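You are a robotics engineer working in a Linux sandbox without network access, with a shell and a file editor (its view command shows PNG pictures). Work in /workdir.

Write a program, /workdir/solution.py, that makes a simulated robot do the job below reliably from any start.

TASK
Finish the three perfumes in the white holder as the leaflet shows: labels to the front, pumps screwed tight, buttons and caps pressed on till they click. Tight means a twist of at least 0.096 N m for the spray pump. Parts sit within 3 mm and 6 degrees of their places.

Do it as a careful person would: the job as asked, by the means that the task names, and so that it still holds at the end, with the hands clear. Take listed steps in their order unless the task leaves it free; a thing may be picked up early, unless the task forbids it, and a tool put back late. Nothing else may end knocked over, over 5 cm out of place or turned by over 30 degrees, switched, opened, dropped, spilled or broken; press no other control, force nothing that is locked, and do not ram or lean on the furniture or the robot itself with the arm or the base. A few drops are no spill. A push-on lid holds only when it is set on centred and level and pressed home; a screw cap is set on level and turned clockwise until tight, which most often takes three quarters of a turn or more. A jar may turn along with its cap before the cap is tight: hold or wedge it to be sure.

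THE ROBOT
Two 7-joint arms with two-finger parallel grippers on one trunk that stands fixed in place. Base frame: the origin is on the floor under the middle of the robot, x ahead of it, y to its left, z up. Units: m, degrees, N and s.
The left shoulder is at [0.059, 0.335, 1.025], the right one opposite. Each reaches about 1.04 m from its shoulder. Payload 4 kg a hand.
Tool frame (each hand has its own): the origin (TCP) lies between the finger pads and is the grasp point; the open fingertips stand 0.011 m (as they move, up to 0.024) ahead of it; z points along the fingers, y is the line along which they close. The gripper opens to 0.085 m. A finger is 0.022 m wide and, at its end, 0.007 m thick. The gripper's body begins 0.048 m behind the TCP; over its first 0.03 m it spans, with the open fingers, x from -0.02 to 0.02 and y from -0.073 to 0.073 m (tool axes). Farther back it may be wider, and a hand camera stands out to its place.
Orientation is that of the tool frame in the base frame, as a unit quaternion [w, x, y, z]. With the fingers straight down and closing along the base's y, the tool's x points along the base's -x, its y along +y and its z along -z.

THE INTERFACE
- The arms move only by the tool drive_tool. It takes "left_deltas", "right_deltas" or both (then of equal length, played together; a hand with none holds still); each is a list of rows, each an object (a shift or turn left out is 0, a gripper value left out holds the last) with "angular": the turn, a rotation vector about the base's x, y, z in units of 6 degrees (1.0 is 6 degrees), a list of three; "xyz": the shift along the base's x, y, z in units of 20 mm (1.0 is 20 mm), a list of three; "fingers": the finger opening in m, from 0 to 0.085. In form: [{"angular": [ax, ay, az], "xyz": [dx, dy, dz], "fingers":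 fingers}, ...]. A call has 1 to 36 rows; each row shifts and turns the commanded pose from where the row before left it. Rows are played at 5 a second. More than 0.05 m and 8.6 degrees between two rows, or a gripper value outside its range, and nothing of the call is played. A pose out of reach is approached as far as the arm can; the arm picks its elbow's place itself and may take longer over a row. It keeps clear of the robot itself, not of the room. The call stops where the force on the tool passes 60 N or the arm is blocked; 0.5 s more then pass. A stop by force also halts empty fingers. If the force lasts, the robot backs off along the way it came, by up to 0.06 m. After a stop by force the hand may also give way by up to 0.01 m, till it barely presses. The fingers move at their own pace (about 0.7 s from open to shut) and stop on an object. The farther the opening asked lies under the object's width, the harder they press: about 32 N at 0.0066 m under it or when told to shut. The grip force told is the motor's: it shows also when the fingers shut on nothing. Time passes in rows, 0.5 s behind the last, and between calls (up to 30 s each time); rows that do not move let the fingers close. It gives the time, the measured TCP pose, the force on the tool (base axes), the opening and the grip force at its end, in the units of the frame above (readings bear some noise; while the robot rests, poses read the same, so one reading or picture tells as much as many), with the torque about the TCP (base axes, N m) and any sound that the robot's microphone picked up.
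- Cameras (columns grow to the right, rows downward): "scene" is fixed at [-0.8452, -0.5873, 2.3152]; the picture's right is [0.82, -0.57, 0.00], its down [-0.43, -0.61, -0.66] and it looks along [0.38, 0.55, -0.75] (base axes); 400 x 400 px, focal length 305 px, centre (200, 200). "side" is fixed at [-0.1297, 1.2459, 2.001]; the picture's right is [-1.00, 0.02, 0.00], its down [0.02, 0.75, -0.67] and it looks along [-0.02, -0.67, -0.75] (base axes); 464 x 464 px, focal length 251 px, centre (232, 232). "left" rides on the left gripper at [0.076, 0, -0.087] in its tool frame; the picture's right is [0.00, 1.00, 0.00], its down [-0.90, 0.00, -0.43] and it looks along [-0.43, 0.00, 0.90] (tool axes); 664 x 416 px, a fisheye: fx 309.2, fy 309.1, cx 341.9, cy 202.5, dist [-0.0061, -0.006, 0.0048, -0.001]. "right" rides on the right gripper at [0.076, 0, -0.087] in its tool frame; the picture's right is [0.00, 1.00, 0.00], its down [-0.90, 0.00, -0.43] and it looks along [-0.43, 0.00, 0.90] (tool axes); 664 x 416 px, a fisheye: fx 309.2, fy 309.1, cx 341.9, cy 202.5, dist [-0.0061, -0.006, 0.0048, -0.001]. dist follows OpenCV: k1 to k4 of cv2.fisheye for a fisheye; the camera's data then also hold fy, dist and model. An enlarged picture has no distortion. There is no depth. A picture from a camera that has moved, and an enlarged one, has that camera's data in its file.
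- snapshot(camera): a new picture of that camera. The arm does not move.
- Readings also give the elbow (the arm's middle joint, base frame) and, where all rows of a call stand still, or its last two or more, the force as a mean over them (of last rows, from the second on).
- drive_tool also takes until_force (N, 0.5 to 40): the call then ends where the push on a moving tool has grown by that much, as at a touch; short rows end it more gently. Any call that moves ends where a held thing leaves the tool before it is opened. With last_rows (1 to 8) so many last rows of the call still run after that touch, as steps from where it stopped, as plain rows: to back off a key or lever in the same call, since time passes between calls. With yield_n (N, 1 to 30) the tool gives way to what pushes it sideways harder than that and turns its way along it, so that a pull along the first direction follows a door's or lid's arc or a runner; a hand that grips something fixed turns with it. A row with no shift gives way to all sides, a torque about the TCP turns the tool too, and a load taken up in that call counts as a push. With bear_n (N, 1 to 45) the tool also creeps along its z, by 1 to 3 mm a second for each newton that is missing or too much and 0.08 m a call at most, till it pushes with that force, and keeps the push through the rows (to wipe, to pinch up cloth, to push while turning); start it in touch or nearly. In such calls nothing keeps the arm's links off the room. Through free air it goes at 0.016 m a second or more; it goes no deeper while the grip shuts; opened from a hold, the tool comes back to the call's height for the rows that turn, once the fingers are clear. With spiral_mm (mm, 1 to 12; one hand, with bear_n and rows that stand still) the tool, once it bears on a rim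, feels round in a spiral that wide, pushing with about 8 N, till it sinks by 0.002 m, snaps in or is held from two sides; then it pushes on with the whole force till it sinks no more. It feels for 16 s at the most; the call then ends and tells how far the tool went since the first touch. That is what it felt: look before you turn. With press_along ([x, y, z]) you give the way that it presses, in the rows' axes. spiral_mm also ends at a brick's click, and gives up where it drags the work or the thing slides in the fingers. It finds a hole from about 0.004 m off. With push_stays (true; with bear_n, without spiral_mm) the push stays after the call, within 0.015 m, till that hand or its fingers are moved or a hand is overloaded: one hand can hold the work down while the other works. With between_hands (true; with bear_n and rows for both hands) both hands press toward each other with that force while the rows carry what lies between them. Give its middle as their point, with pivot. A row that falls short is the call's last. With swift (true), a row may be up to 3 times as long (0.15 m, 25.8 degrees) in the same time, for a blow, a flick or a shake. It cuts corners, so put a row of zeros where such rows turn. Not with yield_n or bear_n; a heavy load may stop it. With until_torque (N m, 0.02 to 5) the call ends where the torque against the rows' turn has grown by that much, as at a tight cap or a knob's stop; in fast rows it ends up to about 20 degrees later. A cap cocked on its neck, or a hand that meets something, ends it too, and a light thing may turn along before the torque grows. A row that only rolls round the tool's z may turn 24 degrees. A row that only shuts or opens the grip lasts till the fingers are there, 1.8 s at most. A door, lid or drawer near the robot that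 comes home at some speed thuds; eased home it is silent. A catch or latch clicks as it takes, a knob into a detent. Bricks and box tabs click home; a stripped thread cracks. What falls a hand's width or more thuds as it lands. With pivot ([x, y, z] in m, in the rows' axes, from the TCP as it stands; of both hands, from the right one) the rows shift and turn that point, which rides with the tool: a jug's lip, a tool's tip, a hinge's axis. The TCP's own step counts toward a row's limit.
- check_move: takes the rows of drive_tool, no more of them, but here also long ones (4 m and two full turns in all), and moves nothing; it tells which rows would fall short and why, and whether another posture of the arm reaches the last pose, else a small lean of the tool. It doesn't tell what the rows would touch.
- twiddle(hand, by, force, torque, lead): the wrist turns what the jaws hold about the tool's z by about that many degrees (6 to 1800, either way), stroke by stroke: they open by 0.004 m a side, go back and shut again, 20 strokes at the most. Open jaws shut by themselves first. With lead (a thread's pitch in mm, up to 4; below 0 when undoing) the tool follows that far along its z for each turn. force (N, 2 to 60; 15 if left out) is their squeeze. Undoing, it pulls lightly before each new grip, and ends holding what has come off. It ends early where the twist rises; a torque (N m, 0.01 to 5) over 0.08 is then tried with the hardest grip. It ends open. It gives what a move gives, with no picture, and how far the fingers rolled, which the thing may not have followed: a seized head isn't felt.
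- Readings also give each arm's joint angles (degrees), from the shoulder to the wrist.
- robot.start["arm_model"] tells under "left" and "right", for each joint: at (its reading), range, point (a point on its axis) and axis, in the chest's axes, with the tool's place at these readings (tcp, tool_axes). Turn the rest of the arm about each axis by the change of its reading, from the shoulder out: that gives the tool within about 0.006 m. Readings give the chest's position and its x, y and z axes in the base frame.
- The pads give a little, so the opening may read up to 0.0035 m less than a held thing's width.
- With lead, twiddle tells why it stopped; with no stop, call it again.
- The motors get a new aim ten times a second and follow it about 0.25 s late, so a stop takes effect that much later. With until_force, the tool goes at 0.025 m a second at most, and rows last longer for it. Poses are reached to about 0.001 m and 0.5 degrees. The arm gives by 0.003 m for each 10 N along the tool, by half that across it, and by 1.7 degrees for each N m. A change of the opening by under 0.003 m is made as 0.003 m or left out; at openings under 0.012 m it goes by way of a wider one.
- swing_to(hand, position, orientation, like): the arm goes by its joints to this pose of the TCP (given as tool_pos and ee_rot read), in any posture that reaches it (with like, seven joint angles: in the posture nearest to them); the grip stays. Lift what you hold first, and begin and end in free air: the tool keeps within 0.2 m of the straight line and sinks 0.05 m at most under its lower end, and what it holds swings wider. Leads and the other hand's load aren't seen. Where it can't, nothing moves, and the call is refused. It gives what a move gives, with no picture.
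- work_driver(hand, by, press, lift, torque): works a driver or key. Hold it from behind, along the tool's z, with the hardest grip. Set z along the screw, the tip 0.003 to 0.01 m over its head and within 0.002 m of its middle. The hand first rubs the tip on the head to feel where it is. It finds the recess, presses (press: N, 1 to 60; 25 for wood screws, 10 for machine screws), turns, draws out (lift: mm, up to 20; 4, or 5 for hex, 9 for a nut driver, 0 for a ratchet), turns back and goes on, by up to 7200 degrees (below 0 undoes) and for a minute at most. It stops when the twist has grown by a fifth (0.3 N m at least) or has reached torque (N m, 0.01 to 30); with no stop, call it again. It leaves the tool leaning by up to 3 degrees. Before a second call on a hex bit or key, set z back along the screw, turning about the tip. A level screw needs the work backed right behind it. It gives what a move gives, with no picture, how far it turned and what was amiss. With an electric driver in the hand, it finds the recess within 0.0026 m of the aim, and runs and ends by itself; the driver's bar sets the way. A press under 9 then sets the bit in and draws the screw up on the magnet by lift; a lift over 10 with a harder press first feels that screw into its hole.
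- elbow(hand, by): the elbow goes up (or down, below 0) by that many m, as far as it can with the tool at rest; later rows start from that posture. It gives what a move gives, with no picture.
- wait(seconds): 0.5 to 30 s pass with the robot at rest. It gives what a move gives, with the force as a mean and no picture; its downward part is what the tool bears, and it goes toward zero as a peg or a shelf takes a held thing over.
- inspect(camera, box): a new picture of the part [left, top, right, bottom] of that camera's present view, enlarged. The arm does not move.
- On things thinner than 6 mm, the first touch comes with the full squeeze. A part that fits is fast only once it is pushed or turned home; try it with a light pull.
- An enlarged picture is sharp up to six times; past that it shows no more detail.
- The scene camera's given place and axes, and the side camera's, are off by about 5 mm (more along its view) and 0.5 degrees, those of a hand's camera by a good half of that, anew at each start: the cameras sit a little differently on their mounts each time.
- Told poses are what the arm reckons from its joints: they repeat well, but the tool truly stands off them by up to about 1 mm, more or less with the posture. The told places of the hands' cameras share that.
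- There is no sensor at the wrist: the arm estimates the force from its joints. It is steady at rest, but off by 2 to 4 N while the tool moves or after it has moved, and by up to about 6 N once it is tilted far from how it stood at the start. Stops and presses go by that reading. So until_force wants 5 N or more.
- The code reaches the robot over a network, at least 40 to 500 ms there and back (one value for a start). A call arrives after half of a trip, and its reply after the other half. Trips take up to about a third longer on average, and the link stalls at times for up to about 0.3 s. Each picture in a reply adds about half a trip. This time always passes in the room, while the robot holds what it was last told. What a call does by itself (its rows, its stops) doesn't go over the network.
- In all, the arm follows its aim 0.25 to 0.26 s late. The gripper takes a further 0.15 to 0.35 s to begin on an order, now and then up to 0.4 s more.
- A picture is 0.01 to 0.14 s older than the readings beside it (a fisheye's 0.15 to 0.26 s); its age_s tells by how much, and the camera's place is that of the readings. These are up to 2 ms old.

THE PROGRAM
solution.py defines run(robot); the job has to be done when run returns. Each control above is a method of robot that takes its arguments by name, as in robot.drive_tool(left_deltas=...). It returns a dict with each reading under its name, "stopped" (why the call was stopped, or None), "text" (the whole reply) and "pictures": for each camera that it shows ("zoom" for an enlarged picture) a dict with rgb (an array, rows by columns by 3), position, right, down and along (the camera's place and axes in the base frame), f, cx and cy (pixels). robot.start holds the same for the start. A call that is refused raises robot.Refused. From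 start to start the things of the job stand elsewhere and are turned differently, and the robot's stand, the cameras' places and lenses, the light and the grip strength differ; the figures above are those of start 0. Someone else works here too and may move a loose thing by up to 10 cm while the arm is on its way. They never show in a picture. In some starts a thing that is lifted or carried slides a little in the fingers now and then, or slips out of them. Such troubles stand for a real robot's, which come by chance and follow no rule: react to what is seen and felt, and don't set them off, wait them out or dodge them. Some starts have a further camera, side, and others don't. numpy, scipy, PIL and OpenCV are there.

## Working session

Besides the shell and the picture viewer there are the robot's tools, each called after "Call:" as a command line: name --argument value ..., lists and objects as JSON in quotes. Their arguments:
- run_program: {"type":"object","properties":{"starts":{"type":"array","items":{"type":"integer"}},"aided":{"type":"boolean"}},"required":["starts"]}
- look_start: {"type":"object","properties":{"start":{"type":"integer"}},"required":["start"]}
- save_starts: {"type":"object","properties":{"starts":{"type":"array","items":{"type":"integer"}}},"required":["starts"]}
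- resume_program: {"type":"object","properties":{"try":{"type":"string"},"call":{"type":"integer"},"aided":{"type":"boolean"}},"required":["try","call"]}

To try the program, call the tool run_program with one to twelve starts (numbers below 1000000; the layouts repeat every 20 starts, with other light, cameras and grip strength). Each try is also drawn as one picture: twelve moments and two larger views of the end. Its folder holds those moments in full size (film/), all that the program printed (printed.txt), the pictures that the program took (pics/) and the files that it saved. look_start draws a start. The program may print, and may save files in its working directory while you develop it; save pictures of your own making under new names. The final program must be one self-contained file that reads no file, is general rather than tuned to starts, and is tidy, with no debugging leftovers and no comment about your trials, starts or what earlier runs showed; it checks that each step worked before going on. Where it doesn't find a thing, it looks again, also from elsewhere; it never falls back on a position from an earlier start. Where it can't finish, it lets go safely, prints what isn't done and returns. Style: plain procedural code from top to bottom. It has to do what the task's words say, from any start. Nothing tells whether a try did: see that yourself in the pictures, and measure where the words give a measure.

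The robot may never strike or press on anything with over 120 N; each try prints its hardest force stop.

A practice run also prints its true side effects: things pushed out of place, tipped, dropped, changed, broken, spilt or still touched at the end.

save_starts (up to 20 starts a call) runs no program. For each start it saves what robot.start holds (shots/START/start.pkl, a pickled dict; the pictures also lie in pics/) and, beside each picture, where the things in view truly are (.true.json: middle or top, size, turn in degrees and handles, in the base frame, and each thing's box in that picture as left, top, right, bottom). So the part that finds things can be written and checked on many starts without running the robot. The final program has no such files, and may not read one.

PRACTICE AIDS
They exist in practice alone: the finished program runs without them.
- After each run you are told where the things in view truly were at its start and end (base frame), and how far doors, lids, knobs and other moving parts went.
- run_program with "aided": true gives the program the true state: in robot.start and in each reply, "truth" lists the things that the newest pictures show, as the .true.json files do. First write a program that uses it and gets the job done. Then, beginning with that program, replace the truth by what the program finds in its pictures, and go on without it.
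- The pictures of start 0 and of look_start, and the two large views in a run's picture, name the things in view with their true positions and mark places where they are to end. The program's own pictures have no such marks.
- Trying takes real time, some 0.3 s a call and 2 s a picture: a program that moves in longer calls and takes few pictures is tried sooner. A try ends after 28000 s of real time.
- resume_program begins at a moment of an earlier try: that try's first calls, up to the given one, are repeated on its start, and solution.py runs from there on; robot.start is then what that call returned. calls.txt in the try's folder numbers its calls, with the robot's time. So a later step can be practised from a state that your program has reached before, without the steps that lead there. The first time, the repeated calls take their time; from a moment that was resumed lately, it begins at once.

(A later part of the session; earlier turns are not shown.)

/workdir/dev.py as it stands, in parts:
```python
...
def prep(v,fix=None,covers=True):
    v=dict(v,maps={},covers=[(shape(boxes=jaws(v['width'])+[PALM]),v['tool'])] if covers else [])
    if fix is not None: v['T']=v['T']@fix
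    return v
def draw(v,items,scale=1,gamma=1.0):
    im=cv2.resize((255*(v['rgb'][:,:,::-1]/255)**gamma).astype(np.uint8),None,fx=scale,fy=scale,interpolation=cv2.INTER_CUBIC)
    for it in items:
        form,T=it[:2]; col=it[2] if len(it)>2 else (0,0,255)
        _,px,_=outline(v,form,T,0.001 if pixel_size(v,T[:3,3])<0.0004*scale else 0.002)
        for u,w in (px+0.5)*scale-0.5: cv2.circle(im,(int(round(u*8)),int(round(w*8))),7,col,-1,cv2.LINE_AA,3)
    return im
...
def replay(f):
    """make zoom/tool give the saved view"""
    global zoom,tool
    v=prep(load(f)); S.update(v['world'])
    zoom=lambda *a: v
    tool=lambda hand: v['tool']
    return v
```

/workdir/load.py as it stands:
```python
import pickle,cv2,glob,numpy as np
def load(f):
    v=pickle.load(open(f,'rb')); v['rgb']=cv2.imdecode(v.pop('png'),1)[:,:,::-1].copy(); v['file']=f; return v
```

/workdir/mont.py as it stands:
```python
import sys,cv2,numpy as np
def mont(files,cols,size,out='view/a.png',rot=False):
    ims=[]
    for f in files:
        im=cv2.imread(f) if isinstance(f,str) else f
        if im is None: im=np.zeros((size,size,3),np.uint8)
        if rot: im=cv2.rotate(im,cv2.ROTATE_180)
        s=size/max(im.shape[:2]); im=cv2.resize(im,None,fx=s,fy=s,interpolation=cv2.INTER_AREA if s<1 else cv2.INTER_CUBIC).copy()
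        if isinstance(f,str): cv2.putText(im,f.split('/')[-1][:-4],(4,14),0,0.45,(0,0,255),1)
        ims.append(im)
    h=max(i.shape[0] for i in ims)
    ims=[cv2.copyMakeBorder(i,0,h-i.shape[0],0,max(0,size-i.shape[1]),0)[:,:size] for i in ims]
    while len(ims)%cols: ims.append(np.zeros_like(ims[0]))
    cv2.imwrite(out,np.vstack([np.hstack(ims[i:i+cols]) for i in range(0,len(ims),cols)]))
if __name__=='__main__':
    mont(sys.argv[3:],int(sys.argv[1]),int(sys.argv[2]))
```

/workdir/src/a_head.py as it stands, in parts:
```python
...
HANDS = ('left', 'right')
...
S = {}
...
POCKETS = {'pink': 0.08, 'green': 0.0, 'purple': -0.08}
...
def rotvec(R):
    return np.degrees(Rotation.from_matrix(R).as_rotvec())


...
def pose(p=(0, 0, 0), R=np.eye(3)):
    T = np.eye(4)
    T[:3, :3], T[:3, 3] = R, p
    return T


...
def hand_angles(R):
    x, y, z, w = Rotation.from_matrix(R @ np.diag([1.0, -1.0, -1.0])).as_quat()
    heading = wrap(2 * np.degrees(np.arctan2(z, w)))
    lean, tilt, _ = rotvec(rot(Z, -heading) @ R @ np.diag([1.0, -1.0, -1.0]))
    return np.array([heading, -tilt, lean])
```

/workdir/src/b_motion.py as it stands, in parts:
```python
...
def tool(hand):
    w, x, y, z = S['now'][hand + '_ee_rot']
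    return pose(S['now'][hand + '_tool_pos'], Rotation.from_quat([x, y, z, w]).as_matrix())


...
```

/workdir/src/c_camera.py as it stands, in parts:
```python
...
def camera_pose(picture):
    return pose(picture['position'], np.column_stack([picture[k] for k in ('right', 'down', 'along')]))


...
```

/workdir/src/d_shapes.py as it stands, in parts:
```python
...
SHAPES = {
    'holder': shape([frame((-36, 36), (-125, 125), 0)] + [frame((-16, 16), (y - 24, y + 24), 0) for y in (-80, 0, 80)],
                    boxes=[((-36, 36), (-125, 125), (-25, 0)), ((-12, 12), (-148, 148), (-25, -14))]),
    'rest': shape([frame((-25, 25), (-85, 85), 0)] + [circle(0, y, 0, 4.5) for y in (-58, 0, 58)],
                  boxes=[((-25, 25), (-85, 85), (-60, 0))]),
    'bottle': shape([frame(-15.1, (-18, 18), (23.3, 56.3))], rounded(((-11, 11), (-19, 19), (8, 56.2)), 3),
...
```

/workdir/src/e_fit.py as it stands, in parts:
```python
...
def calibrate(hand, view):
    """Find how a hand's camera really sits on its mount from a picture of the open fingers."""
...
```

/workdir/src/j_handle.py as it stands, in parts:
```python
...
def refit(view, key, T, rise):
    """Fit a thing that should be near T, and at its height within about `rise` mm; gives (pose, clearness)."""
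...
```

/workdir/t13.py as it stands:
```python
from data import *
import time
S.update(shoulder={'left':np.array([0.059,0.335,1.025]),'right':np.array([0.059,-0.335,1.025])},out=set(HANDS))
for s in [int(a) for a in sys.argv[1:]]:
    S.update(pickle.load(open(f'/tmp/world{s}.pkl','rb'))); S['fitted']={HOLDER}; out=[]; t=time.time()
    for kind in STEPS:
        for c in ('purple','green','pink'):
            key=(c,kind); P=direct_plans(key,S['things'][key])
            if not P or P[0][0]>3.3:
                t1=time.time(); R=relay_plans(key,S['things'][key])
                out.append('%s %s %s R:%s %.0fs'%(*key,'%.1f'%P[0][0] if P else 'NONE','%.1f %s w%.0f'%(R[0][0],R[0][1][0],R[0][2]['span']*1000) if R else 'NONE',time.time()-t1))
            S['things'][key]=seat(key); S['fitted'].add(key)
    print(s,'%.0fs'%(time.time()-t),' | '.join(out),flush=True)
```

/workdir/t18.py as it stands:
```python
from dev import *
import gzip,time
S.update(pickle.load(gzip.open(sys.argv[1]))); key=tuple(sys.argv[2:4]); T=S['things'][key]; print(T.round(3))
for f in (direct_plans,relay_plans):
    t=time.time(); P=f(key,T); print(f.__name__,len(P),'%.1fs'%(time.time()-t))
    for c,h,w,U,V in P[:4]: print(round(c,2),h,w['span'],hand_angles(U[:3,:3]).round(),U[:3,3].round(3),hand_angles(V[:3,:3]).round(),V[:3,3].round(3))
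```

View /workdir/view/a.png

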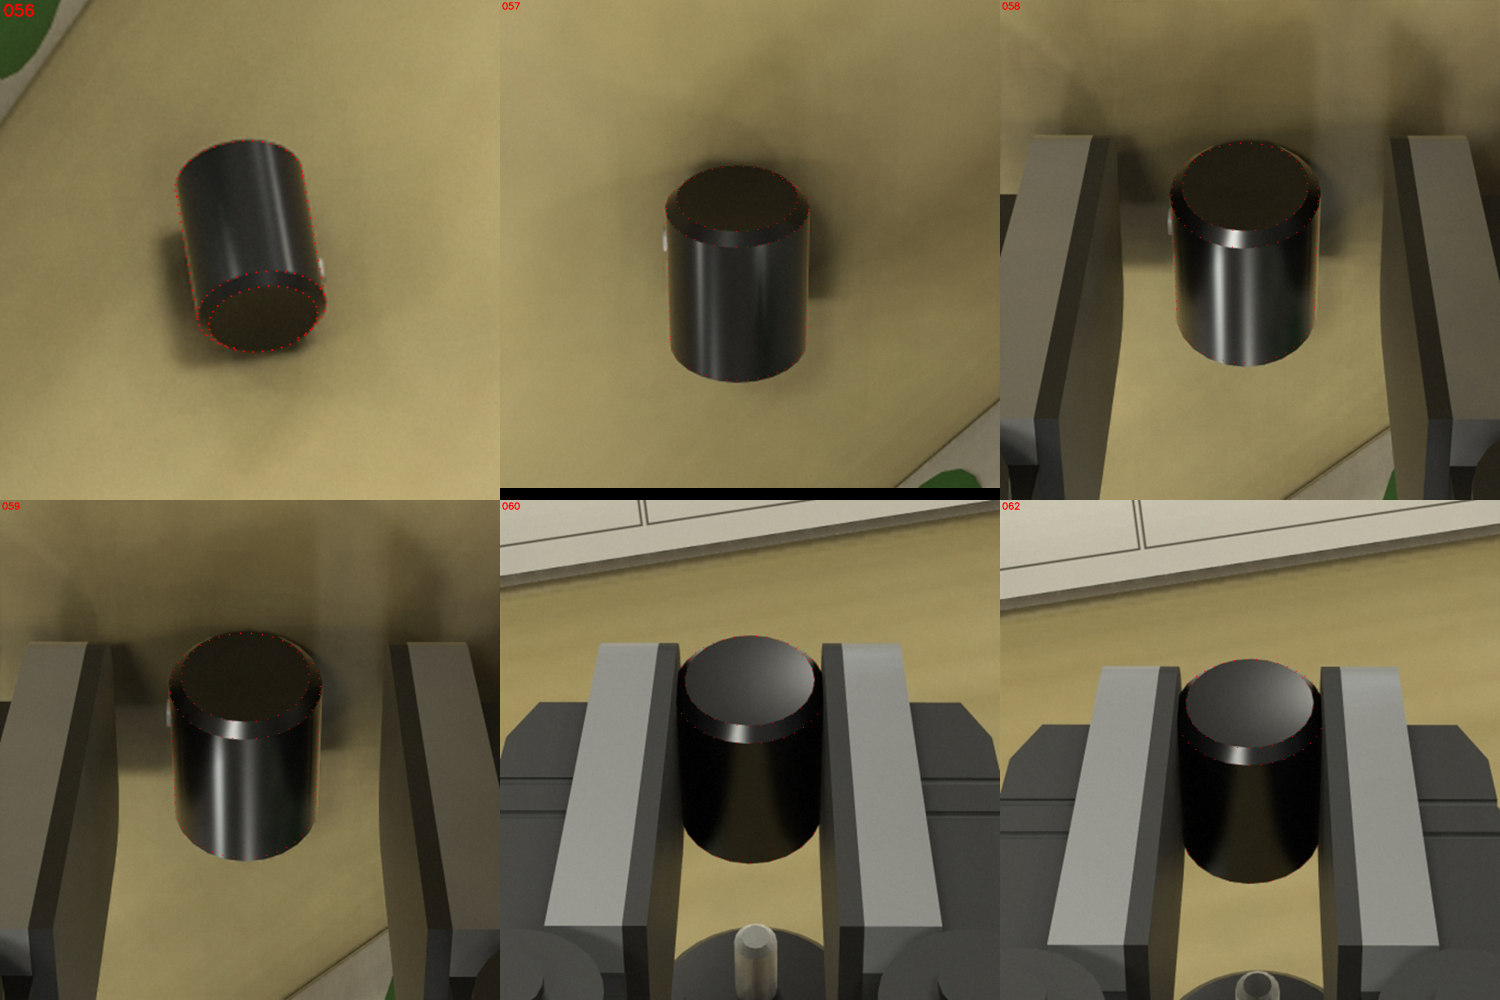

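```bash
cd /workdir && cat dev.py | head -60; cat src/c_camera.py | head -45; cat src/e_fit.py
```

```text
import sys,glob,os
for f in sorted(glob.glob('/workdir/src/[a-m]_*.py')): exec(compile(open(f).read(),f,'exec'),globals())
from load import load
from mont import mont
import pickle
def prep(v,fix=None,covers=True):
    v=dict(v,maps={},covers=[(shape(boxes=jaws(v['width'])+[PALM]),v['tool'])] if covers else [])
    if fix is not None: v['T']=v['T']@fix
    return v
def draw(v,items,scale=1,gamma=1.0):
    im=cv2.resize((255*(v['rgb'][:,:,::-1]/255)**gamma).astype(np.uint8),None,fx=scale,fy=scale,interpolation=cv2.INTER_CUBIC)
    for it in items:
        form,T=it[:2]; col=it[2] if len(it)>2 else (0,0,255)
        _,px,_=outline(v,form,T,0.001 if pixel_size(v,T[:3,3])<0.0004*scale else 0.002)
        for u,w in (px+0.5)*scale-0.5: cv2.circle(im,(int(round(u*8)),int(round(w*8))),7,col,-1,cv2.LINE_AA,3)
    return im
def log(*a): print(*[np.round(x, 4).tolist() if isinstance(x, np.ndarray) else (round(x, 4) if isinstance(x, float) else x) for x in a])
def crop(v,items,size,scale=2):
    form,T=items[0][:2]; im=draw(v,items,scale); p=place(T,form['centre']); c=project(v,p)*scale; h=int(size/2/pixel_size(v,p)*scale)
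    im=im[max(0,int(c[1])-h):int(c[1])+h,max(0,int(c[0])-h):int(c[0])+h].copy()
    cv2.putText(im,v.get('file','')[-7:-4],(5,24),0,0.8,(0,0,255),2); return im
def replay(f):
    """make zoom/tool give the saved view"""
    global zoom,tool
    v=prep(load(f)); S.update(v['world'])
    zoom=lambda *a: v
    tool=lambda hand: v['tool']
    return v

# ----------------------------------------------------------------- cameras

def camera_pose(picture):
    return pose(picture['position'], np.column_stack([picture[k] for k in ('right', 'down', 'along')]))


def corrected(hand, picture):
    """A picture with its camera's pose put right by the hand's calibration."""
    return dict(picture, T=camera_pose(picture) @ S['fix'][hand])


def project(view, points):
    x, y, z = np.moveaxis((np.asarray(points) - view['T'][:3, 3]) @ view['T'][:3, :3], -1, 0)
    if view.get('model') == 'fisheye':
        r = np.maximum(np.hypot(x, y), 1e-9)
        angle = np.arctan2(r, z)
        scale = angle * (1 + sum(k * angle ** (2 * n + 2) for n, k in enumerate(view['dist']))) / r
    else:
        scale = 1 / np.maximum(z, 1e-3)
    return np.stack([view['f'] * x * scale + view['cx'], view.get('fy', view['f']) * y * scale + view['cy']], -1) - 0.5


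def cast(view, pixels, z):
    """Where the rays through pixels of an enlarged picture meet the height z."""
    flat = (np.asarray(pixels, float) + 0.5 - [view['cx'], view['cy']]) / view['f']
    rays = np.concatenate([flat, np.ones_like(flat[..., :1])], -1) @ view['T'][:3, :3].T
    return view['T'][:3, 3] + rays * (z - view['T'][2, 3]) / np.minimum(rays[..., 2:], -1e-3)


def zoom(hand, centre, size):
    """An enlarged picture of about `size` metres round a point."""
    rest(hand)
    lens = S['lens'][hand]
    view = dict(lens, T=tool(hand) @ S['mount'][hand] @ S['fix'][hand])
    half = lens['f'] * np.arctan(size / 2 / np.linalg.norm(centre - view['T'][:3, 3]))
    limits = np.array(lens['rgb'].shape[1::-1])
    middle = np.clip(project(view, centre), 10, limits - 10)
    box = np.r_[np.maximum(middle - half, 0), np.minimum(middle + half, limits)]
    reply = S['robot'].inspect(camera=hand, box=[int(round(v)) for v in box])
    S['heard'] += str(reply.get('heard') or '')
    return dict(corrected(hand, reply['pictures']['zoom']), hand=hand, tool=tool(hand), width=width(hand),
                maps={}, covers=[(shape(boxes=jaws(width(hand)) + [PALM]), tool(hand))])




# ------------------------------------------------- fitting shapes to pictures

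def eye_in(view, T):
    return (view['T'][:3, 3] - T[:3, 3]) @ T[:3, :3]


def pixel_size(view, point):
    return (point - view['T'][:3, 3]) @ view['T'][:3, 2] / view['f']


def outline(view, form, T, spacing):
    """A shape's visible edge points, their pixels and the directions across the edges in the picture."""
    eye = eye_in(view, T)
    points, ways = edges(form, eye, spacing)
    seen = ~hidden(form, points, eye)
    points, ways = place(T, points[seen]), ways[seen] @ T[:3, :3].T
    sight = unit(place(T, form['centre']) - view['T'][:3, 3])
    for other, where in view['covers']:
        offset = place(where, other['centre']) - view['T'][:3, 3]
        if offset @ offset - (offset @ sight) ** 2 < (other['radius'] + form['radius']) ** 2:
            seen = ~hidden(other, (points - where[:3, 3]) @ where[:3, :3], eye_in(view, where), 0.0003)
            points, ways = points[seen], ways[seen]
    pixels = project(view, points)
    run = (project(view, points + 1e-4 * ways) - pixels) * pixel_size(view, points)[:, None] / 1e-4
    seen = (np.linalg.norm(run, axis=1) > 0.3) & (pixels > 4).all(1) & (pixels < np.array(view['rgb'].shape[1::-1]) - 4).all(1)
    return points[seen], pixels[seen], unit(run[seen, ::-1]) * [1, -1]


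def tones(view, blur=1.0):
    """Log brightness, red over green and green over blue."""
    logs = np.log(cv2.GaussianBlur(view['rgb'].astype(np.float32), (0, 0), blur) + 12)
    return logs @ np.array([[1 / 3, 1, 0], [1 / 3, -1, 1], [1 / 3, 0, -1]], np.float32)


def edge_maps(view, blur):
    """How clear an edge there is at each pixel, from 0 to 1, for eight directions."""
    if blur not in view['maps']:
        dy, dx = np.gradient(tones(view, blur) * np.float32([1, 1.5, 1]) * blur, axis=(0, 1))
        across = np.array([np.linalg.norm(np.cos(a) * dx + np.sin(a) * dy, axis=-1) for a in np.arange(8) * np.pi / 8])
        clear = np.maximum(across - np.roll(across, 4, 0), 0)
        view['maps'][blur] = (clear ** 2 / (clear ** 2 + (0.025 + 2 * np.median(across[:, ::5, ::5])) ** 2)).astype(np.float32), (dx, dy)
    return view['maps'][blur]


def direction(normals):
    return np.round(np.arctan2(normals[:, 1], normals[:, 0]) / np.pi * 8).astype(int) % 8


def search(views, form, poses, shifts, grain):
    """Slide a shape from each pose by the shifts; gives the best fit as (weight of evidence, pose)."""
    found = []
    for T in poses:
        centre, weight = place(T, form['centre']), np.zeros(len(shifts))
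        for view in views:
            maps = edge_maps(view, max(1.0, round(grain / pixel_size(view, poses[0][:3, 3]) / 2)))[0]
            _, pixels, normals = outline(view, form, T, 2 * grain)
            slides, cells = (np.round(p).astype(int) @ (1, maps.shape[2]) for p in (project(view, centre + shifts) - project(view, centre), pixels))
            weight += (maps.take(cells + direction(normals) * maps[0].size + slides[:, None], mode='clip') - FAINT).sum(1) * 2 * grain
        found.append((weight.max(), moved(T, shifts[weight.argmax()])))
    return max(found, key=lambda fit: fit[0])


def nearest_edges(view, points, pixels, normals, reach):
    """How far across the outline the picture's edge lies at each point (m), and how clear it is."""
    size = pixel_size(view, points)
    blur = 1.0 if reach < 6 * size.mean() else 2.0
    maps, slopes = edge_maps(view, blur)
    steps = np.arange(-np.ceil(reach / size.mean()) - 1, np.ceil(reach / size.mean()) + 1.1, 0.5)
    u, v = (pixels[:, None] + steps[:, None] * normals[:, None]).astype(np.float32).transpose(2, 0, 1)
    dx, dy = (cv2.remap(slope, u, v, cv2.INTER_LINEAR) for slope in slopes)
    steep = np.linalg.norm(dx * normals[:, None, :1] + dy * normals[:, None, 1:], axis=-1)
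    clear = map_coordinates(maps, [direction(normals)[:, None] + 0 * u, v, u], order=1)
    peak = (steep >= np.roll(steep, 1, 1)) & (steep > np.roll(steep, -1, 1)) & (abs(steps) < steps[-1] - 0.4)
    merit = peak * clear * np.exp(-0.5 * (steps * size[:, None] / reach) ** 2)
    n, k = np.arange(len(pixels)), np.clip((merit * steep ** 0.3).argmax(1), 1, len(steps) - 2)
    a, b, c = steep[n, k - 1], steep[n, k], steep[n, k + 1]
    return (steps[k] + 0.5 * np.clip((a - c) / (2 * (a - 2 * b + c) - 1e-9), -0.5, 0.5)) * size, merit[n, k]


def nudged(T, axes, change):
    return axes @ pose(change[:3] * MM, rot(change[3:])) @ np.linalg.inv(axes) @ T


def refine(views, form, T, axes, slack, reach):
    """Draw a shape onto the edges in the pictures. It may shift along and turn about `axes` by about `slack` (mm, degrees).

    Gives the pose, the mean clearness of its edges and their weight of evidence."""
    slack, change = np.array(slack, float), np.zeros(6)
    finest = max(0.0003, 0.8 * min(pixel_size(view, T[:3, 3]) for view in views))
    for reach in np.r_[np.geomspace(max(reach, finest), finest, 5), finest]:
        rows = []
        for view in views:
            points, pixels, normals = outline(view, form, nudged(T, axes, change), 0.001)
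            if len(points):
                slopes = [((project(view, place(nudged(np.eye(4), axes, 0.01 * step), points)) - pixels) * normals).sum(1)
                          * pixel_size(view, points) / 0.01 for step in np.eye(6)]
                rows.append(np.column_stack([*slopes, *nearest_edges(view, points, pixels, normals, reach)]))
        if not rows:
            return T, 0.0, 0.0
        rows = np.vstack(rows)
        slopes, offsets, clear, step = rows[:, :6] * slack, rows[:, 6], rows[:, 7], np.zeros(6)
        for _ in range(4):
            weight = clear / (1 + ((offsets - slopes @ step) / (0.4 * reach)) ** 2) / (2 * finest) ** 2
            step = np.linalg.solve(slopes.T * weight @ slopes + np.eye(6), slopes.T * weight @ offsets - change / (slack + 1e-9))
        change = change + step * slack
    return nudged(T, axes, change), clear.sum() / (len(clear) + 5), (clear - FAINT).sum() * 0.001


def calibrate(hand, view):
    """Find how a hand's camera really sits on its mount from a picture of the open fingers."""
    form, camera, grid = pad_edges(view['width']), view['T'], np.arange(-6, 6.1, 0.5) * MM
    view = dict(view, covers=[])
    shifts = np.array(list(itertools.product(grid, grid))) @ camera[:3, :2].T
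    poses = [moved(view['tool'], depth * MM * camera[:3, 2]) for depth in range(-12, 13, 2)]
    T = search([view], form, poses, shifts, 0.0006)[1]
    T, clear, _ = refine([view], form, T, camera, (4, 4, 6, 0.35, 0.35, 0.35), 0.0015)
    S['fix'][hand] = S['fix'][hand] @ np.linalg.inv(camera) @ view['tool'] @ np.linalg.inv(T) @ camera
    return clear
```

```bash
cd /workdir && cat > t20.py <<'E'
from dev import *
import dev
ims=[]
for i in (59,60):
    v=replay(f'runs/025_start20/v{i:03d}.pkl'); t=v['tag']
    T=t[2] if t[0]=='sight' else v['tool']@t[2]
    print(np.round(np.linalg.inv(v['tool'])@T,4)); print(np.round(np.linalg.inv(v['tool'])@v['T'],4)); print(np.round(v['fix'],4))
    ims.append(draw(v,[(SHAPES['button'],T)],2))
mont(ims,2,700)
E
python t20.py
```

```text
[[-0.1773 -0.0029  0.9841 -0.0108]
 [ 0.001   1.      0.0031 -0.    ]
 [-0.9842  0.0015 -0.1773  0.0235]
 [ 0.      0.      0.      1.    ]]
[[ 0.0018 -0.9027 -0.4301  0.0762]
 [ 0.9999  0.0028 -0.0021  0.0018]
 [ 0.003  -0.4301  0.9028 -0.0869]
 [ 0.      0.      0.      1.    ]]
[[ 1.0e+00  2.8e-03 -2.8e-03  1.4e-03]
 [-2.8e-03  1.0e+00  4.0e-04 -7.0e-04]
 [ 2.8e-03 -4.0e-04  1.0e+00  6.0e-04]
 [ 0.0e+00  0.0e+00  0.0e+00  1.0e+00]]
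[[-0.1764  0.      0.9843 -0.0106]
 [ 0.      1.     -0.      0.    ]
 [-0.9843  0.     -0.1764  0.0234]
 [ 0.      0.      0.      1.    ]]
[[-2.000e-04 -9.026e-01 -4.305e-01  7.790e-02]
 [ 1.000e+00  1.700e-03 -3.700e-03  1.700e-03]
 [ 4.100e-03 -4.305e-01  9.026e-01 -8.560e-02]
 [ 0.000e+00  0.000e+00  0.000e+00  1.000e+00]]
[[ 1.0e+00  2.8e-03 -2.8e-03  1.4e-03]
 [-2.8e-03  1.0e+00  4.0e-04 -7.0e-04]
 [ 2.8e-03 -4.0e-04  1.0e+00  6.0e-04]
 [ 0.0e+00  0.0e+00  0.0e+00  1.0e+00]]
```

View /workdir/view/a.png

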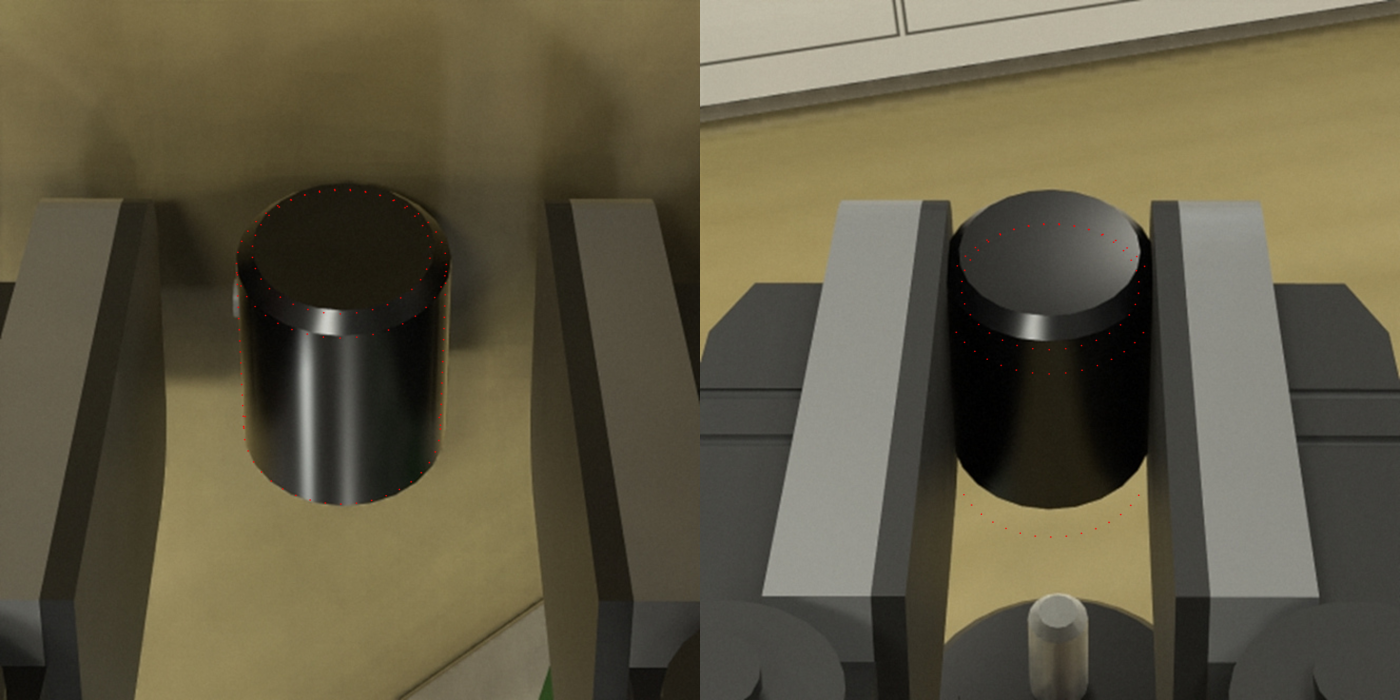

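```bash
cd /workdir && cat load.py; cat > t21.py <<'E'
from dev import *
import re
for run in ('025_start20','025_start28'):
    print(run)
    for f in sorted(glob.glob(f'runs/{run}/v*.pkl'))[:75]:
        v=pickle.load(open(f,'rb'))
        M=np.linalg.inv(v['tool'])@camera_pose(v)
        R0=np.array([[0,-0.9026,-0.4305],[1,0,0],[0,-0.4305,0.9026]])
        t=v['tag'] if isinstance(v['tag'],str) else v['tag'][0]
        print(f[-7:-4],v['hand'][0],np.round(1000*(M[:3,3]-[0.076,0,-0.087]),1),np.round(rotvec(M[:3,:3]@R0.T),2),'world',np.round(1000*v['tool'][:3,:3]@(M[:3,3]-[0.076,0,-0.087]),1),np.round(hand_angles(v['tool'][:3,:3])),t,round(v.get('age_s',0),2))
E
python t21.py | sed -n '1,30p;50,76p'
```

```text
import pickle,cv2,glob,numpy as np
def load(f):
    v=pickle.load(open(f,'rb')); v['rgb']=cv2.imdecode(v.pop('png'),1)[:,:,::-1].copy(); v['file']=f; return v
025_start20
001 l [1.5 0.2 0.1] [-0.03  0.01  0.11] world [ 1.1 -0.2  1. ] [ 0. 45.  0.] finger 0.19
002 l [ 1.2  0.1 -0.8] [0.03 0.03 0.01] world [ 0.9 -0.1  1.1] [ 0. 17.  0.] tile 0.21
003 l [ 1.1  0.  -0.6] [-0.01  0.06 -0.01] world [ 0.9 -0.   0.9] [ 0. 17.  0.] tile 0.19
004 l [ 1.3  0.3 -1. ] [0.09 0.08 0.03] world [ 0.9 -0.3  1.4] [ 0. 17.  0.] tile 0.2
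005 l [ 1.1  0.3 -0.6] [ 0.04  0.05 -0.01] world [ 0.9 -0.3  0.9] [ 0. 17.  0.] tile 0.18
006 r [0.2 1.  0.1] [0.07 0.06 0.  ] world [ 0.2 -1.   0. ] [-0. 45.  0.] finger 0.22
007 r [0.1 1.  0.4] [0.12 0.02 0.04] world [ 0.2 -1.  -0.3] [-0. 17.  0.] tile 0.24
008 r [0.2 1.1 0.2] [0.07 0.07 0.01] world [ 0.2 -1.1 -0.1] [-0. 17. -0.] tile 0.22
009 l [ 0.9 -0.1 -0.9] [0.11 0.01 0.02] world [ 0.8 -0.4  0.9] [-30.   0.  -0.] purple 0.2
010 l [-0.2  0.5 -0.7] [-0.12  0.09  0.09] world [ 0.6 -0.1  0.7] [106.  -0.  -0.] sight 0.21
011 l [-0.4  0.2 -0.6] [-0.16  0.1   0.1 ] world [ 0.3 -0.3  0.6] [107.  -0.  -0.] sight 0.21
012 l [ 0.5 -0.1 -1.2] [ 0.05  0.14 -0.01] world [0.5 0.1 1.2] [ 0. -0.  0.] held 0.19
013 l [ 0.5 -0.1 -1.2] [ 0.05  0.14 -0.01] world [0.5 0.1 1.2] [ 0. -0.  0.] sight 0.2
014 l [ 0.8  0.2 -1.1] [0.11 0.16 0.07] world [ 0.8 -0.1  1.1] [ 1. -0. -0.] sight 0.19
015 l [ 0.7  0.3 -0.7] [0.16 0.06 0.03] world [ 0.5 -0.6  0.7] [-30.  -0.   0.] green 0.21
016 l [ 0.5 -0.4 -1.3] [-0.01 -0.04  0.09] world [ 0.5 -0.4  1.3] [-82.   0.   0.] sight 0.19
017 l [ 0.9 -0.3 -0.8] [ 0.09 -0.02  0.07] world [ 0.4 -0.8  0.8] [-82.  -0.   0.] sight 0.21
018 l [ 1.   0.4 -0.9] [0.07 0.05 0.05] world [ 1.  -0.4  0.9] [ 0. -0.  0.] held 0.2
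019 l [ 1.   0.4 -0.9] [0.07 0.05 0.05] world [ 1.  -0.4  0.9] [ 0. -0.  0.] sight 0.2
020 l [ 0.8  0.  -0.9] [ 0.05  0.1  -0.06] world [ 0.8 -0.   0.9] [ 0. -0.  0.] sight 0.21
021 l [ 1.6  0.  -0.2] [ 0.03 -0.02  0.1 ] world [ 0.9 -0.5  1.2] [-30.  40.   0.] pink 0.21
022 l [-0.6 -0.1 -0.9] [-0.08  0.    0.08] world [ 0.3 -0.1  1.1] [-178.  -20.    0.] sight 0.19
023 l [-0.3 -0.1 -0.1] [-0.02 -0.09  0.04] world [ 0.2 -0.1  0.2] [-179.  -20.   -0.] sight 0.21
024 l [-0.4 -0.6 -0.2] [-0.05 -0.08 -0.03] world [ 0.3 -0.6  0.3] [-180.  -20.   -0.] sight 0.21
025 l [ 0.3 -0.5 -1. ] [ 0.08  0.04 -0.06] world [ 0.5 -0.6  0.8] [-90. -20.   0.] held 0.2
026 l [ 0.3 -0.5 -1. ] [ 0.08  0.04 -0.06] world [ 0.5 -0.6  0.8] [-90. -20.   0.] sight 0.2
027 l [ 0.2 -0.6 -0.9] [ 0.05 -0.06  0.01] world [ 0.6 -0.5  0.8] [-90. -20.  -0.] sight 0.21
028 l [ 1.2  0.  -0. ] [ 0.06 -0.01  0.07] world [ 0.5 -0.8  0.8] [-60.  40.   1.] purple 0.21
029 l [ 0.9  0.1 -0.7] [ 0.09 -0.12  0.07] world [ 0.5 -0.8  0.7] [-49.   0.   0.] sight 0.21
049 l [ 1.1  0.  -0.6] [ 0.13 -0.06  0.02] world [ 0.5 -0.6  0.9] [-48.  20.   0.] sight 0.19
050 l [ 1.1  0.3 -0.6] [0.09 0.   0.12] world [ 0.8 -0.3  0.9] [ 1. 20. -0.] held 0.19
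051 l [ 1.1  0.3 -0.6] [0.09 0.   0.12] world [ 0.8 -0.3  0.9] [ 1. 20. -0.] sight 0.19
052 l [ 1.3  0.5 -0.8] [0.07 0.06 0.05] world [ 0.9 -0.5  1.2] [ 1. 21. -0.] sight 0.21
053 l [ 0.7  0.3 -1.1] [0.05 0.06 0.1 ] world [ 0.7 -0.3  1.1] [ 0.  0. -0.] sight 0.2
054 l [ 0.6  0.4 -1. ] [0.15 0.14 0.07] world [ 0.7 -0.4  1. ] [ 0. -0. -0.] sight 0.19
055 l [ 0.4 -0.3 -0.8] [ 0.02 -0.15  0.12] world [ 0.  -0.5  0.8] [-123.   -0.   -0.] sight 0.21
056 l [ 1.2  0.2 -0.2] [0.05 0.03 0.13] world [ 0.3 -0.8  0.9] [-60.  40.  -0.] purple 0.2
057 l [-0.4  0.4 -0.8] [-0.02  0.09 -0.05] world [0.5 0.  0.9] [130. -10.  -0.] sight 0.2
058 l [-0.3  0.1 -1.1] [-0.03  0.04 -0.04] world [0.2 0.  1.2] [130. -10.  -0.] sight 0.19
059 l [-0.2  0.4 -0.7] [-0.04  0.04 -0.02] world [0.4 0.2 0.8] [130. -10.  -0.] sight 0.2
060 l [1.5 0.3 0.6] [0.02 0.02 0.08] world [ 0.7 -0.5  1.3] [-15.  80.   0.] held 0.21
061 l [1.5 0.3 0.6] [0.02 0.02 0.08] world [ 0.7 -0.5  1.3] [-15.  80.   0.] sight 0.21
062 l [1.6 0.1 0.8] [0.03 0.01 0.1 ] world [ 1.  -0.4  1.5] [-14.  80.  -0.] held 0.2
063 l [1.6 0.1 0.8] [0.02 0.01 0.1 ] world [ 1.  -0.4  1.5] [-14.  80.  -0.] sight 0.21
064 l [1.4 0.1 0.7] [-0.06  0.03  0.09] world [ 0.8 -0.4  1.2] [-14.  80.   0.] held 0.2
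065 l [1.4 0.1 0.7] [-0.06  0.03  0.09] world [ 0.8 -0.4  1.2] [-14.  80.   0.] sight 0.2
066 l [1.4 0.3 0.7] [0.04 0.1  0.1 ] world [ 0.8 -0.5  1.3] [-14.  79.  -0.] held 0.21
067 l [1.4 0.3 0.7] [0.04 0.1  0.1 ] world [ 0.8 -0.5  1.3] [-14.  79.  -0.] sight 0.21
068 l [1.3 0.4 0.7] [0.03 0.07 0.03] world [ 0.8 -0.6  1.2] [-14.  80.  -0.] held 0.2
069 l [1.3 0.4 0.7] [0.03 0.07 0.04] world [ 0.8 -0.6  1.2] [-14.  80.  -0.] sight 0.2
070 l [1.4 0.1 0.4] [0.04 0.04 0.08] world [ 0.6 -0.3  1.3] [-15.  80.   0.] held 0.2
071 l [1.4 0.1 0.4] [0.04 0.04 0.08] world [ 0.6 -0.3  1.3] [-15.  80.   0.] sight 0.2
025_start28
001 l [ 0.9 -0.4 -0.3] [-0.12  0.14 -0.01] world [0.4 0.4 0.8] [ 0. 45.  0.] finger 0.18
002 l [ 0.1 -0.2 -0.4] [-0.07  0.01 -0.03] world [0.  0.2 0.5] [ 0. 17.  0.] tile 0.18
003 l [ 0.5 -0.2 -0.6] [-0.05  0.01 -0.02] world [0.3 0.2 0.7] [ 0. 17.  0.] tile 0.19
```

```bash
cd /workdir && ls runs/025_start20 | grep -v "^v\|^s0"; ls shots | head -30 | tr '\n' ' '; ls shots/0 shots/0/pics; python - <<'E'
import json,glob
f=sorted(glob.glob('/workdir/shots/0/pics/*true.json'))[0]; print(open(f).read()[:900])
from dev import *
R0=np.array([[0,-0.9026,-0.4305],[1,0,0],[0,-0.4305,0.9026]])
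for s in range(6):
    st=pickle.load(open(f'shots/{s}/start.pkl','rb')); S['now']=st
    for h in HANDS:
        M=np.linalg.inv(tool(h))@camera_pose(st['pictures'][h]); print(s,h,np.round(1000*M[:3,3],2),np.round(rotvec(M[:3,:3]@R0.T),3),st[h+'_tool_pos'],st[h+'_ee_rot'])
E
```

```text
calls.txt
film
film.png
log.txt
pics
printed.txt
solution.py
0 1 10 11 12 13 14 15 16 17 18 19 2 3 4 5 6 7 8 9 shots/0:
pics
start.pkl

shots/0/pics:
000_left.json
000_left.png
000_left.true.json
000_right.json
000_right.png
000_right.true.json
000_scene.json
000_scene.png
000_scene.true.json
000_side.json
000_side.png
000_side.true.json
{"time_s": 0.0, "things": [{"name": "square bottle", "centre": [0.78, 0.209, 0.78], "size": [0.046, 0.03, 0.08], "yaw": -178.0, "tilt": 0, "foot_top_z": [0.74, 0.82], "box": [291, 314, 318, 365]}, {"name": "square bottle", "centre": [0.613, 0.537, 0.78], "size": [0.046, 0.03, 0.08], "yaw": -172.0, "tilt": 0, "foot_top_z": [0.74, 0.82], "box": [510, 220, 554, 275]}, {"name": "square bottle", "centre": [0.611, 0.6, 0.78], "size": [0.046, 0.03, 0.08], "yaw": 16.0, "tilt": 0, "foot_top_z": [0.74, 0.82], "box": [543, 219, 586, 271]}, {"name": "spray pump", "centre": [0.539, -0.154, 0.787], "size": [0.03, 0.03, 0.082], "yaw": -94.0, "tilt": 0, "foot_top_z": [0.746, 0.828], "box": [48, 196, 67, 217]}, {"name": "spray button", "centre": [0.545, 0.279, 0.748], "size": [0.013, 0.013, 0.016], "yaw": -57.0, "tilt": 0, "foot_top_z": [0.74, 0.756], "box": [347, 186, 360, 201]}, {"name": "tall overcap"
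0 left [ 76.7  -0.5 -88.1] [ 0.018 -0.031  0.016] [0.4759, 0.262, 0.9991] [0.0, 0.0, 1.0, 0.0]
0 right [ 77.2   0.2 -86.7] [-0.051 -0.059  0.025] [0.5126, -0.181, 0.9938] [0.0, 0.0, 1.0, 0.0]
1 left [ 75.9  -0.1 -87.7] [ 0.023  0.069 -0.007] [0.4375, 0.1416, 1.0446] [0.0, 0.0, 1.0, 0.0]
1 right [ 75.83  -0.95 -86.55] [ 0.023  0.109 -0.07 ] [0.4554, -0.2967, 1.028] [0.001, 0.001, 1.0, 0.0]
2 left [ 75.97  -0.25 -87.55] [-0.124 -0.022 -0.034] [0.5424, 0.0243, 1.069] [-0.001, 0.001, 1.0, 0.0]
2 right [ 76.1   -0.45 -86.5 ] [-0.117 -0.008 -0.012] [0.4387, -0.3211, 1.0842] [0.0, 0.001, 1.0, 0.0]
3 left [ 76.    0.2 -87.3] [0.049 0.108 0.062] [0.5439, 0.2862, 0.9894] [0.0, 0.0, 1.0, 0.0]
3 right [ 75.93  -0.65 -86.65] [0.043 0.145 0.012] [0.4919, -0.2308, 1.006] [0.001, 0.001, 1.0, 0.0]
4 left [ 76.5  -0.1 -87.7] [ 0.137  0.082 -0.018] [0.5245, 0.1417, 0.9982] [0.0, 0.0, 1.0, 0.0]
4 right [ 76.33   0.87 -86.85] [ 0.171  0.035 -0.039] [0.4673, -0.2793, 1.0243] [0.001, 0.002, 1.0, 0.001]
5 left [ 76.3   -0.45 -87.4 ] [-0.038 -0.02  -0.108] [0.527, 0.1319, 1.0169] [0.0, 0.001, 1.0, 0.0]
5 right [ 76.93  -0.33 -86.85] [-0.004  0.005 -0.065] [0.4835, -0.2477, 1.0147] [0.001, 0.0, 1.0, 0.001]
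```

```bash
cd /workdir && cat > t22.py <<'E'
from dev import *
import dev
from multiprocessing import Pool
R0=np.array([[0,-np.cos(np.radians(25.5)),-np.sin(np.radians(25.5))],[1,0,0],[0,-np.sin(np.radians(25.5)),np.cos(np.radians(25.5))]])
M0=pose([0.076,0,-0.087],R0)
HY={20:.23,21:.03,22:-.07,23:.13,24:-.02,25:.08,26:-.02,27:.03,28:.13,29:.03,30:-.02,31:.23}
dev.log=lambda *a:None
def job(s):
    out=[]; fix={}; S['fix']={h:np.eye(4) for h in HANDS}
    for f in sorted(glob.glob(f'runs/025_start{s}/v*.pkl')):
        v=pickle.load(open(f,'rb')); t=v['tag']; h=v['hand']
        if not (t=='finger' or (t[0]=='sight' and abs(t[2][0,3]-0.685)<0.004 and t[1][1] in('holder','pump','bottle') and t[2][2,3]>0.745)): continue
        v=load(f); cam=camera_pose(v); toolc=cam@np.linalg.inv(M0); d=(toolc-v['tool'])[:3,3]
        v['tool']=toolc
        if t=='finger':
            S['fix'][h]=np.eye(4); v['T']=cam; calibrate(h,prep(v)); fix[h]=S['fix'][h].copy(); continue
        v['T']=cam@fix[h]; v=prep(v); S.update(v['world']); key,T=t[1],t[2]
        if key[1]=='pump' and key not in S['fitted']: continue
        truth=np.array([0.6848,HY[s]+(POCKETS[key[0]] if key[1]!='holder' else 0),{'holder':0.765,'bottle':0.748,'pump':0.816}[key[1]]])
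        if abs(T[:3,3]-truth).max()>0.006: continue
        F,c=refit(v,key,T,4)
        if c>0.45: out.append((s,h,key[1],1000*d,1000*(F[:3,3]-truth),c,hand_angles(toolc[:3,:3])[1]))
    return out
res=sum(Pool(2).map(job,HY),[])
pickle.dump(res,open('t22.pkl','wb'))
for kind in ('holder','bottle','pump'):
    r=[x for x in res if x[2]==kind]; d=np.array([x[3] for x in r]); e=np.array([x[4] for x in r])
    print(kind,len(r),'d mean/std',d.mean(0).round(2),d.std(0).round(2),'e mean/std',e.mean(0).round(2),e.std(0).round(2),'(e-d) std',(e-d).std(0).round(2),'slope',[round(np.polyfit(d[:,k],e[:,k],1)[0],2) for k in range(3)])
E
time python t22.py
```

```text
holder 35 d mean/std [ 0.25 -0.09  0.68] [0.42 0.56 0.39] e mean/std [ 0.39 -0.13 -0.68] [0.6  0.69 0.52] (e-d) std [0.34 0.42 0.39] slope [np.float64(1.18), np.float64(1.0), np.float64(0.91)]
bottle 69 d mean/std [ 0.3  -0.04  0.54] [0.45 0.6  0.5 ] e mean/std [ 0.69 -0.22  1.12] [0.73 0.87 0.99] (e-d) std [0.57 0.55 0.93] slope [np.float64(0.99), np.float64(1.12), np.float64(0.72)]
pump 45 d mean/std [ 0.34 -0.11  0.96] [0.4  0.48 0.51] e mean/std [ 0.66 -0.16 -0.77] [0.87 0.74 0.45] (e-d) std [0.71 0.54 0.4 ] slope [np.float64(1.3), np.float64(1.06), np.float64(0.58)]
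real	0m30.167s
user	0m51.536s
sys	0m6.230s
```

```bash
cd /workdir && grep -n "fix'\]\|corrected\|'mount'\]" src/[a-m]_*.py src/dbg.py t8.py t13.py t18.py | cut -c1-170; cat t8.py; cat p2.sh
```

```text
src/c_camera.py:8:def corrected(hand, picture):
src/c_camera.py:10:    return dict(picture, T=camera_pose(picture) @ S['fix'][hand])
src/c_camera.py:35:    view = dict(lens, T=tool(hand) @ S['mount'][hand] @ S['fix'][hand])
src/c_camera.py:42:    return dict(corrected(hand, reply['pictures']['zoom']), hand=hand, tool=tool(hand), width=width(hand),
src/c_camera.py:55:        S['mount'][hand] = np.linalg.inv(tool(hand)) @ camera_pose(S['lens'][hand])
src/c_camera.py:56:        S['fix'][hand] = np.eye(4)
src/e_fit.py:119:    S['fix'][hand] = S['fix'][hand] @ np.linalg.inv(camera) @ view['tool'] @ np.linalg.inv(T) @ camera
src/h_look.py:13:            S['fix'][hand] = np.eye(4)
src/h_look.py:54:            T = pose(eye - R @ S['mount'][hand][:3, 3], R)
src/h_look.py:55:            right, down, ahead = (point - eye) @ (T @ S['mount'][hand])[:3, :3]
src/dbg.py:13:    w['fix'] = S['fix'][hand]; w['centre'] = centre; w['truth'] = S['now'].get('truth'); w['tag'] = S.get('tag'); w['world'] = {k: S.get(k) for k in ('thing
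from data import *
import time
ims=[]
for s in [int(a) for a in sys.argv[1:]]:
    vs=setup(s); things={}; t=time.time()
    wanted = [(colour, kind) for kind in PAINTS for colour in PAINTS[kind]]
    identify(vs,things); n=len(things); miss=[]
    for key in wanted:
        if key not in things:
            tr=[U for k,Us in true_poses(s) for U in Us if k.replace('collar','pump')==key[1]]
            L=leads(vs,key,things); r=[i for i,T in enumerate(L) if min(np.linalg.norm(middle(key[1],U)-middle(key[1],T)) for U in tr)<0.009]
            miss.append((key,r[:2]))
            if r: things[key]=L[r[0]]
    map_clutter(vs,things); S['things']=things; t1=time.time(); maps=skylines(); t2=time.time()
    bad=[]
    for (c,kind),T in things.items():
        tr=[U for k,Us in true_poses(s) for U in Us if k.replace('collar','pump')==kind]
        if tr:
            d=min(np.linalg.norm(middle(kind,U)-middle(kind,T)) for U in tr)*1000
            if d>5: bad.append((c,kind,round(d)))
    print(s,n,len(things),'%.0fs %.2fs'%(t1-t,t2-t1),bad,miss)
    pickle.dump({k:S[k] for k in('things','clutter','edges','hue')},open(f'/tmp/world{s}.pkl','wb'))
    im=cv2.applyColorMap(np.clip(np.sqrt(maps[0])*15,0,255).astype(np.uint8),cv2.COLORMAP_TURBO)[100:750,250:][::-1,::-1]
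    im=np.ascontiguousarray(im)
    for (c,kind),T in things.items():
        i,j=cell(middle(kind,T)); cv2.putText(im,c[:2],(int(im.shape[1]-(j-250))+10,int(750-i)-10),0,0.7,(255,255,255),2)
    cv2.imwrite(f'/tmp/map{s}.png',im)
(OMP_NUM_THREADS=1 python $1 0 1 2 3 4 5 6 7 8 9 > /tmp/a.txt 2>&1 &  OMP_NUM_THREADS=1 python $1 10 11 12 13 14 15 16 17 18 19 > /tmp/b.txt 2>&1; wait); cat /tmp/a.txt /tmp/b.txt
```

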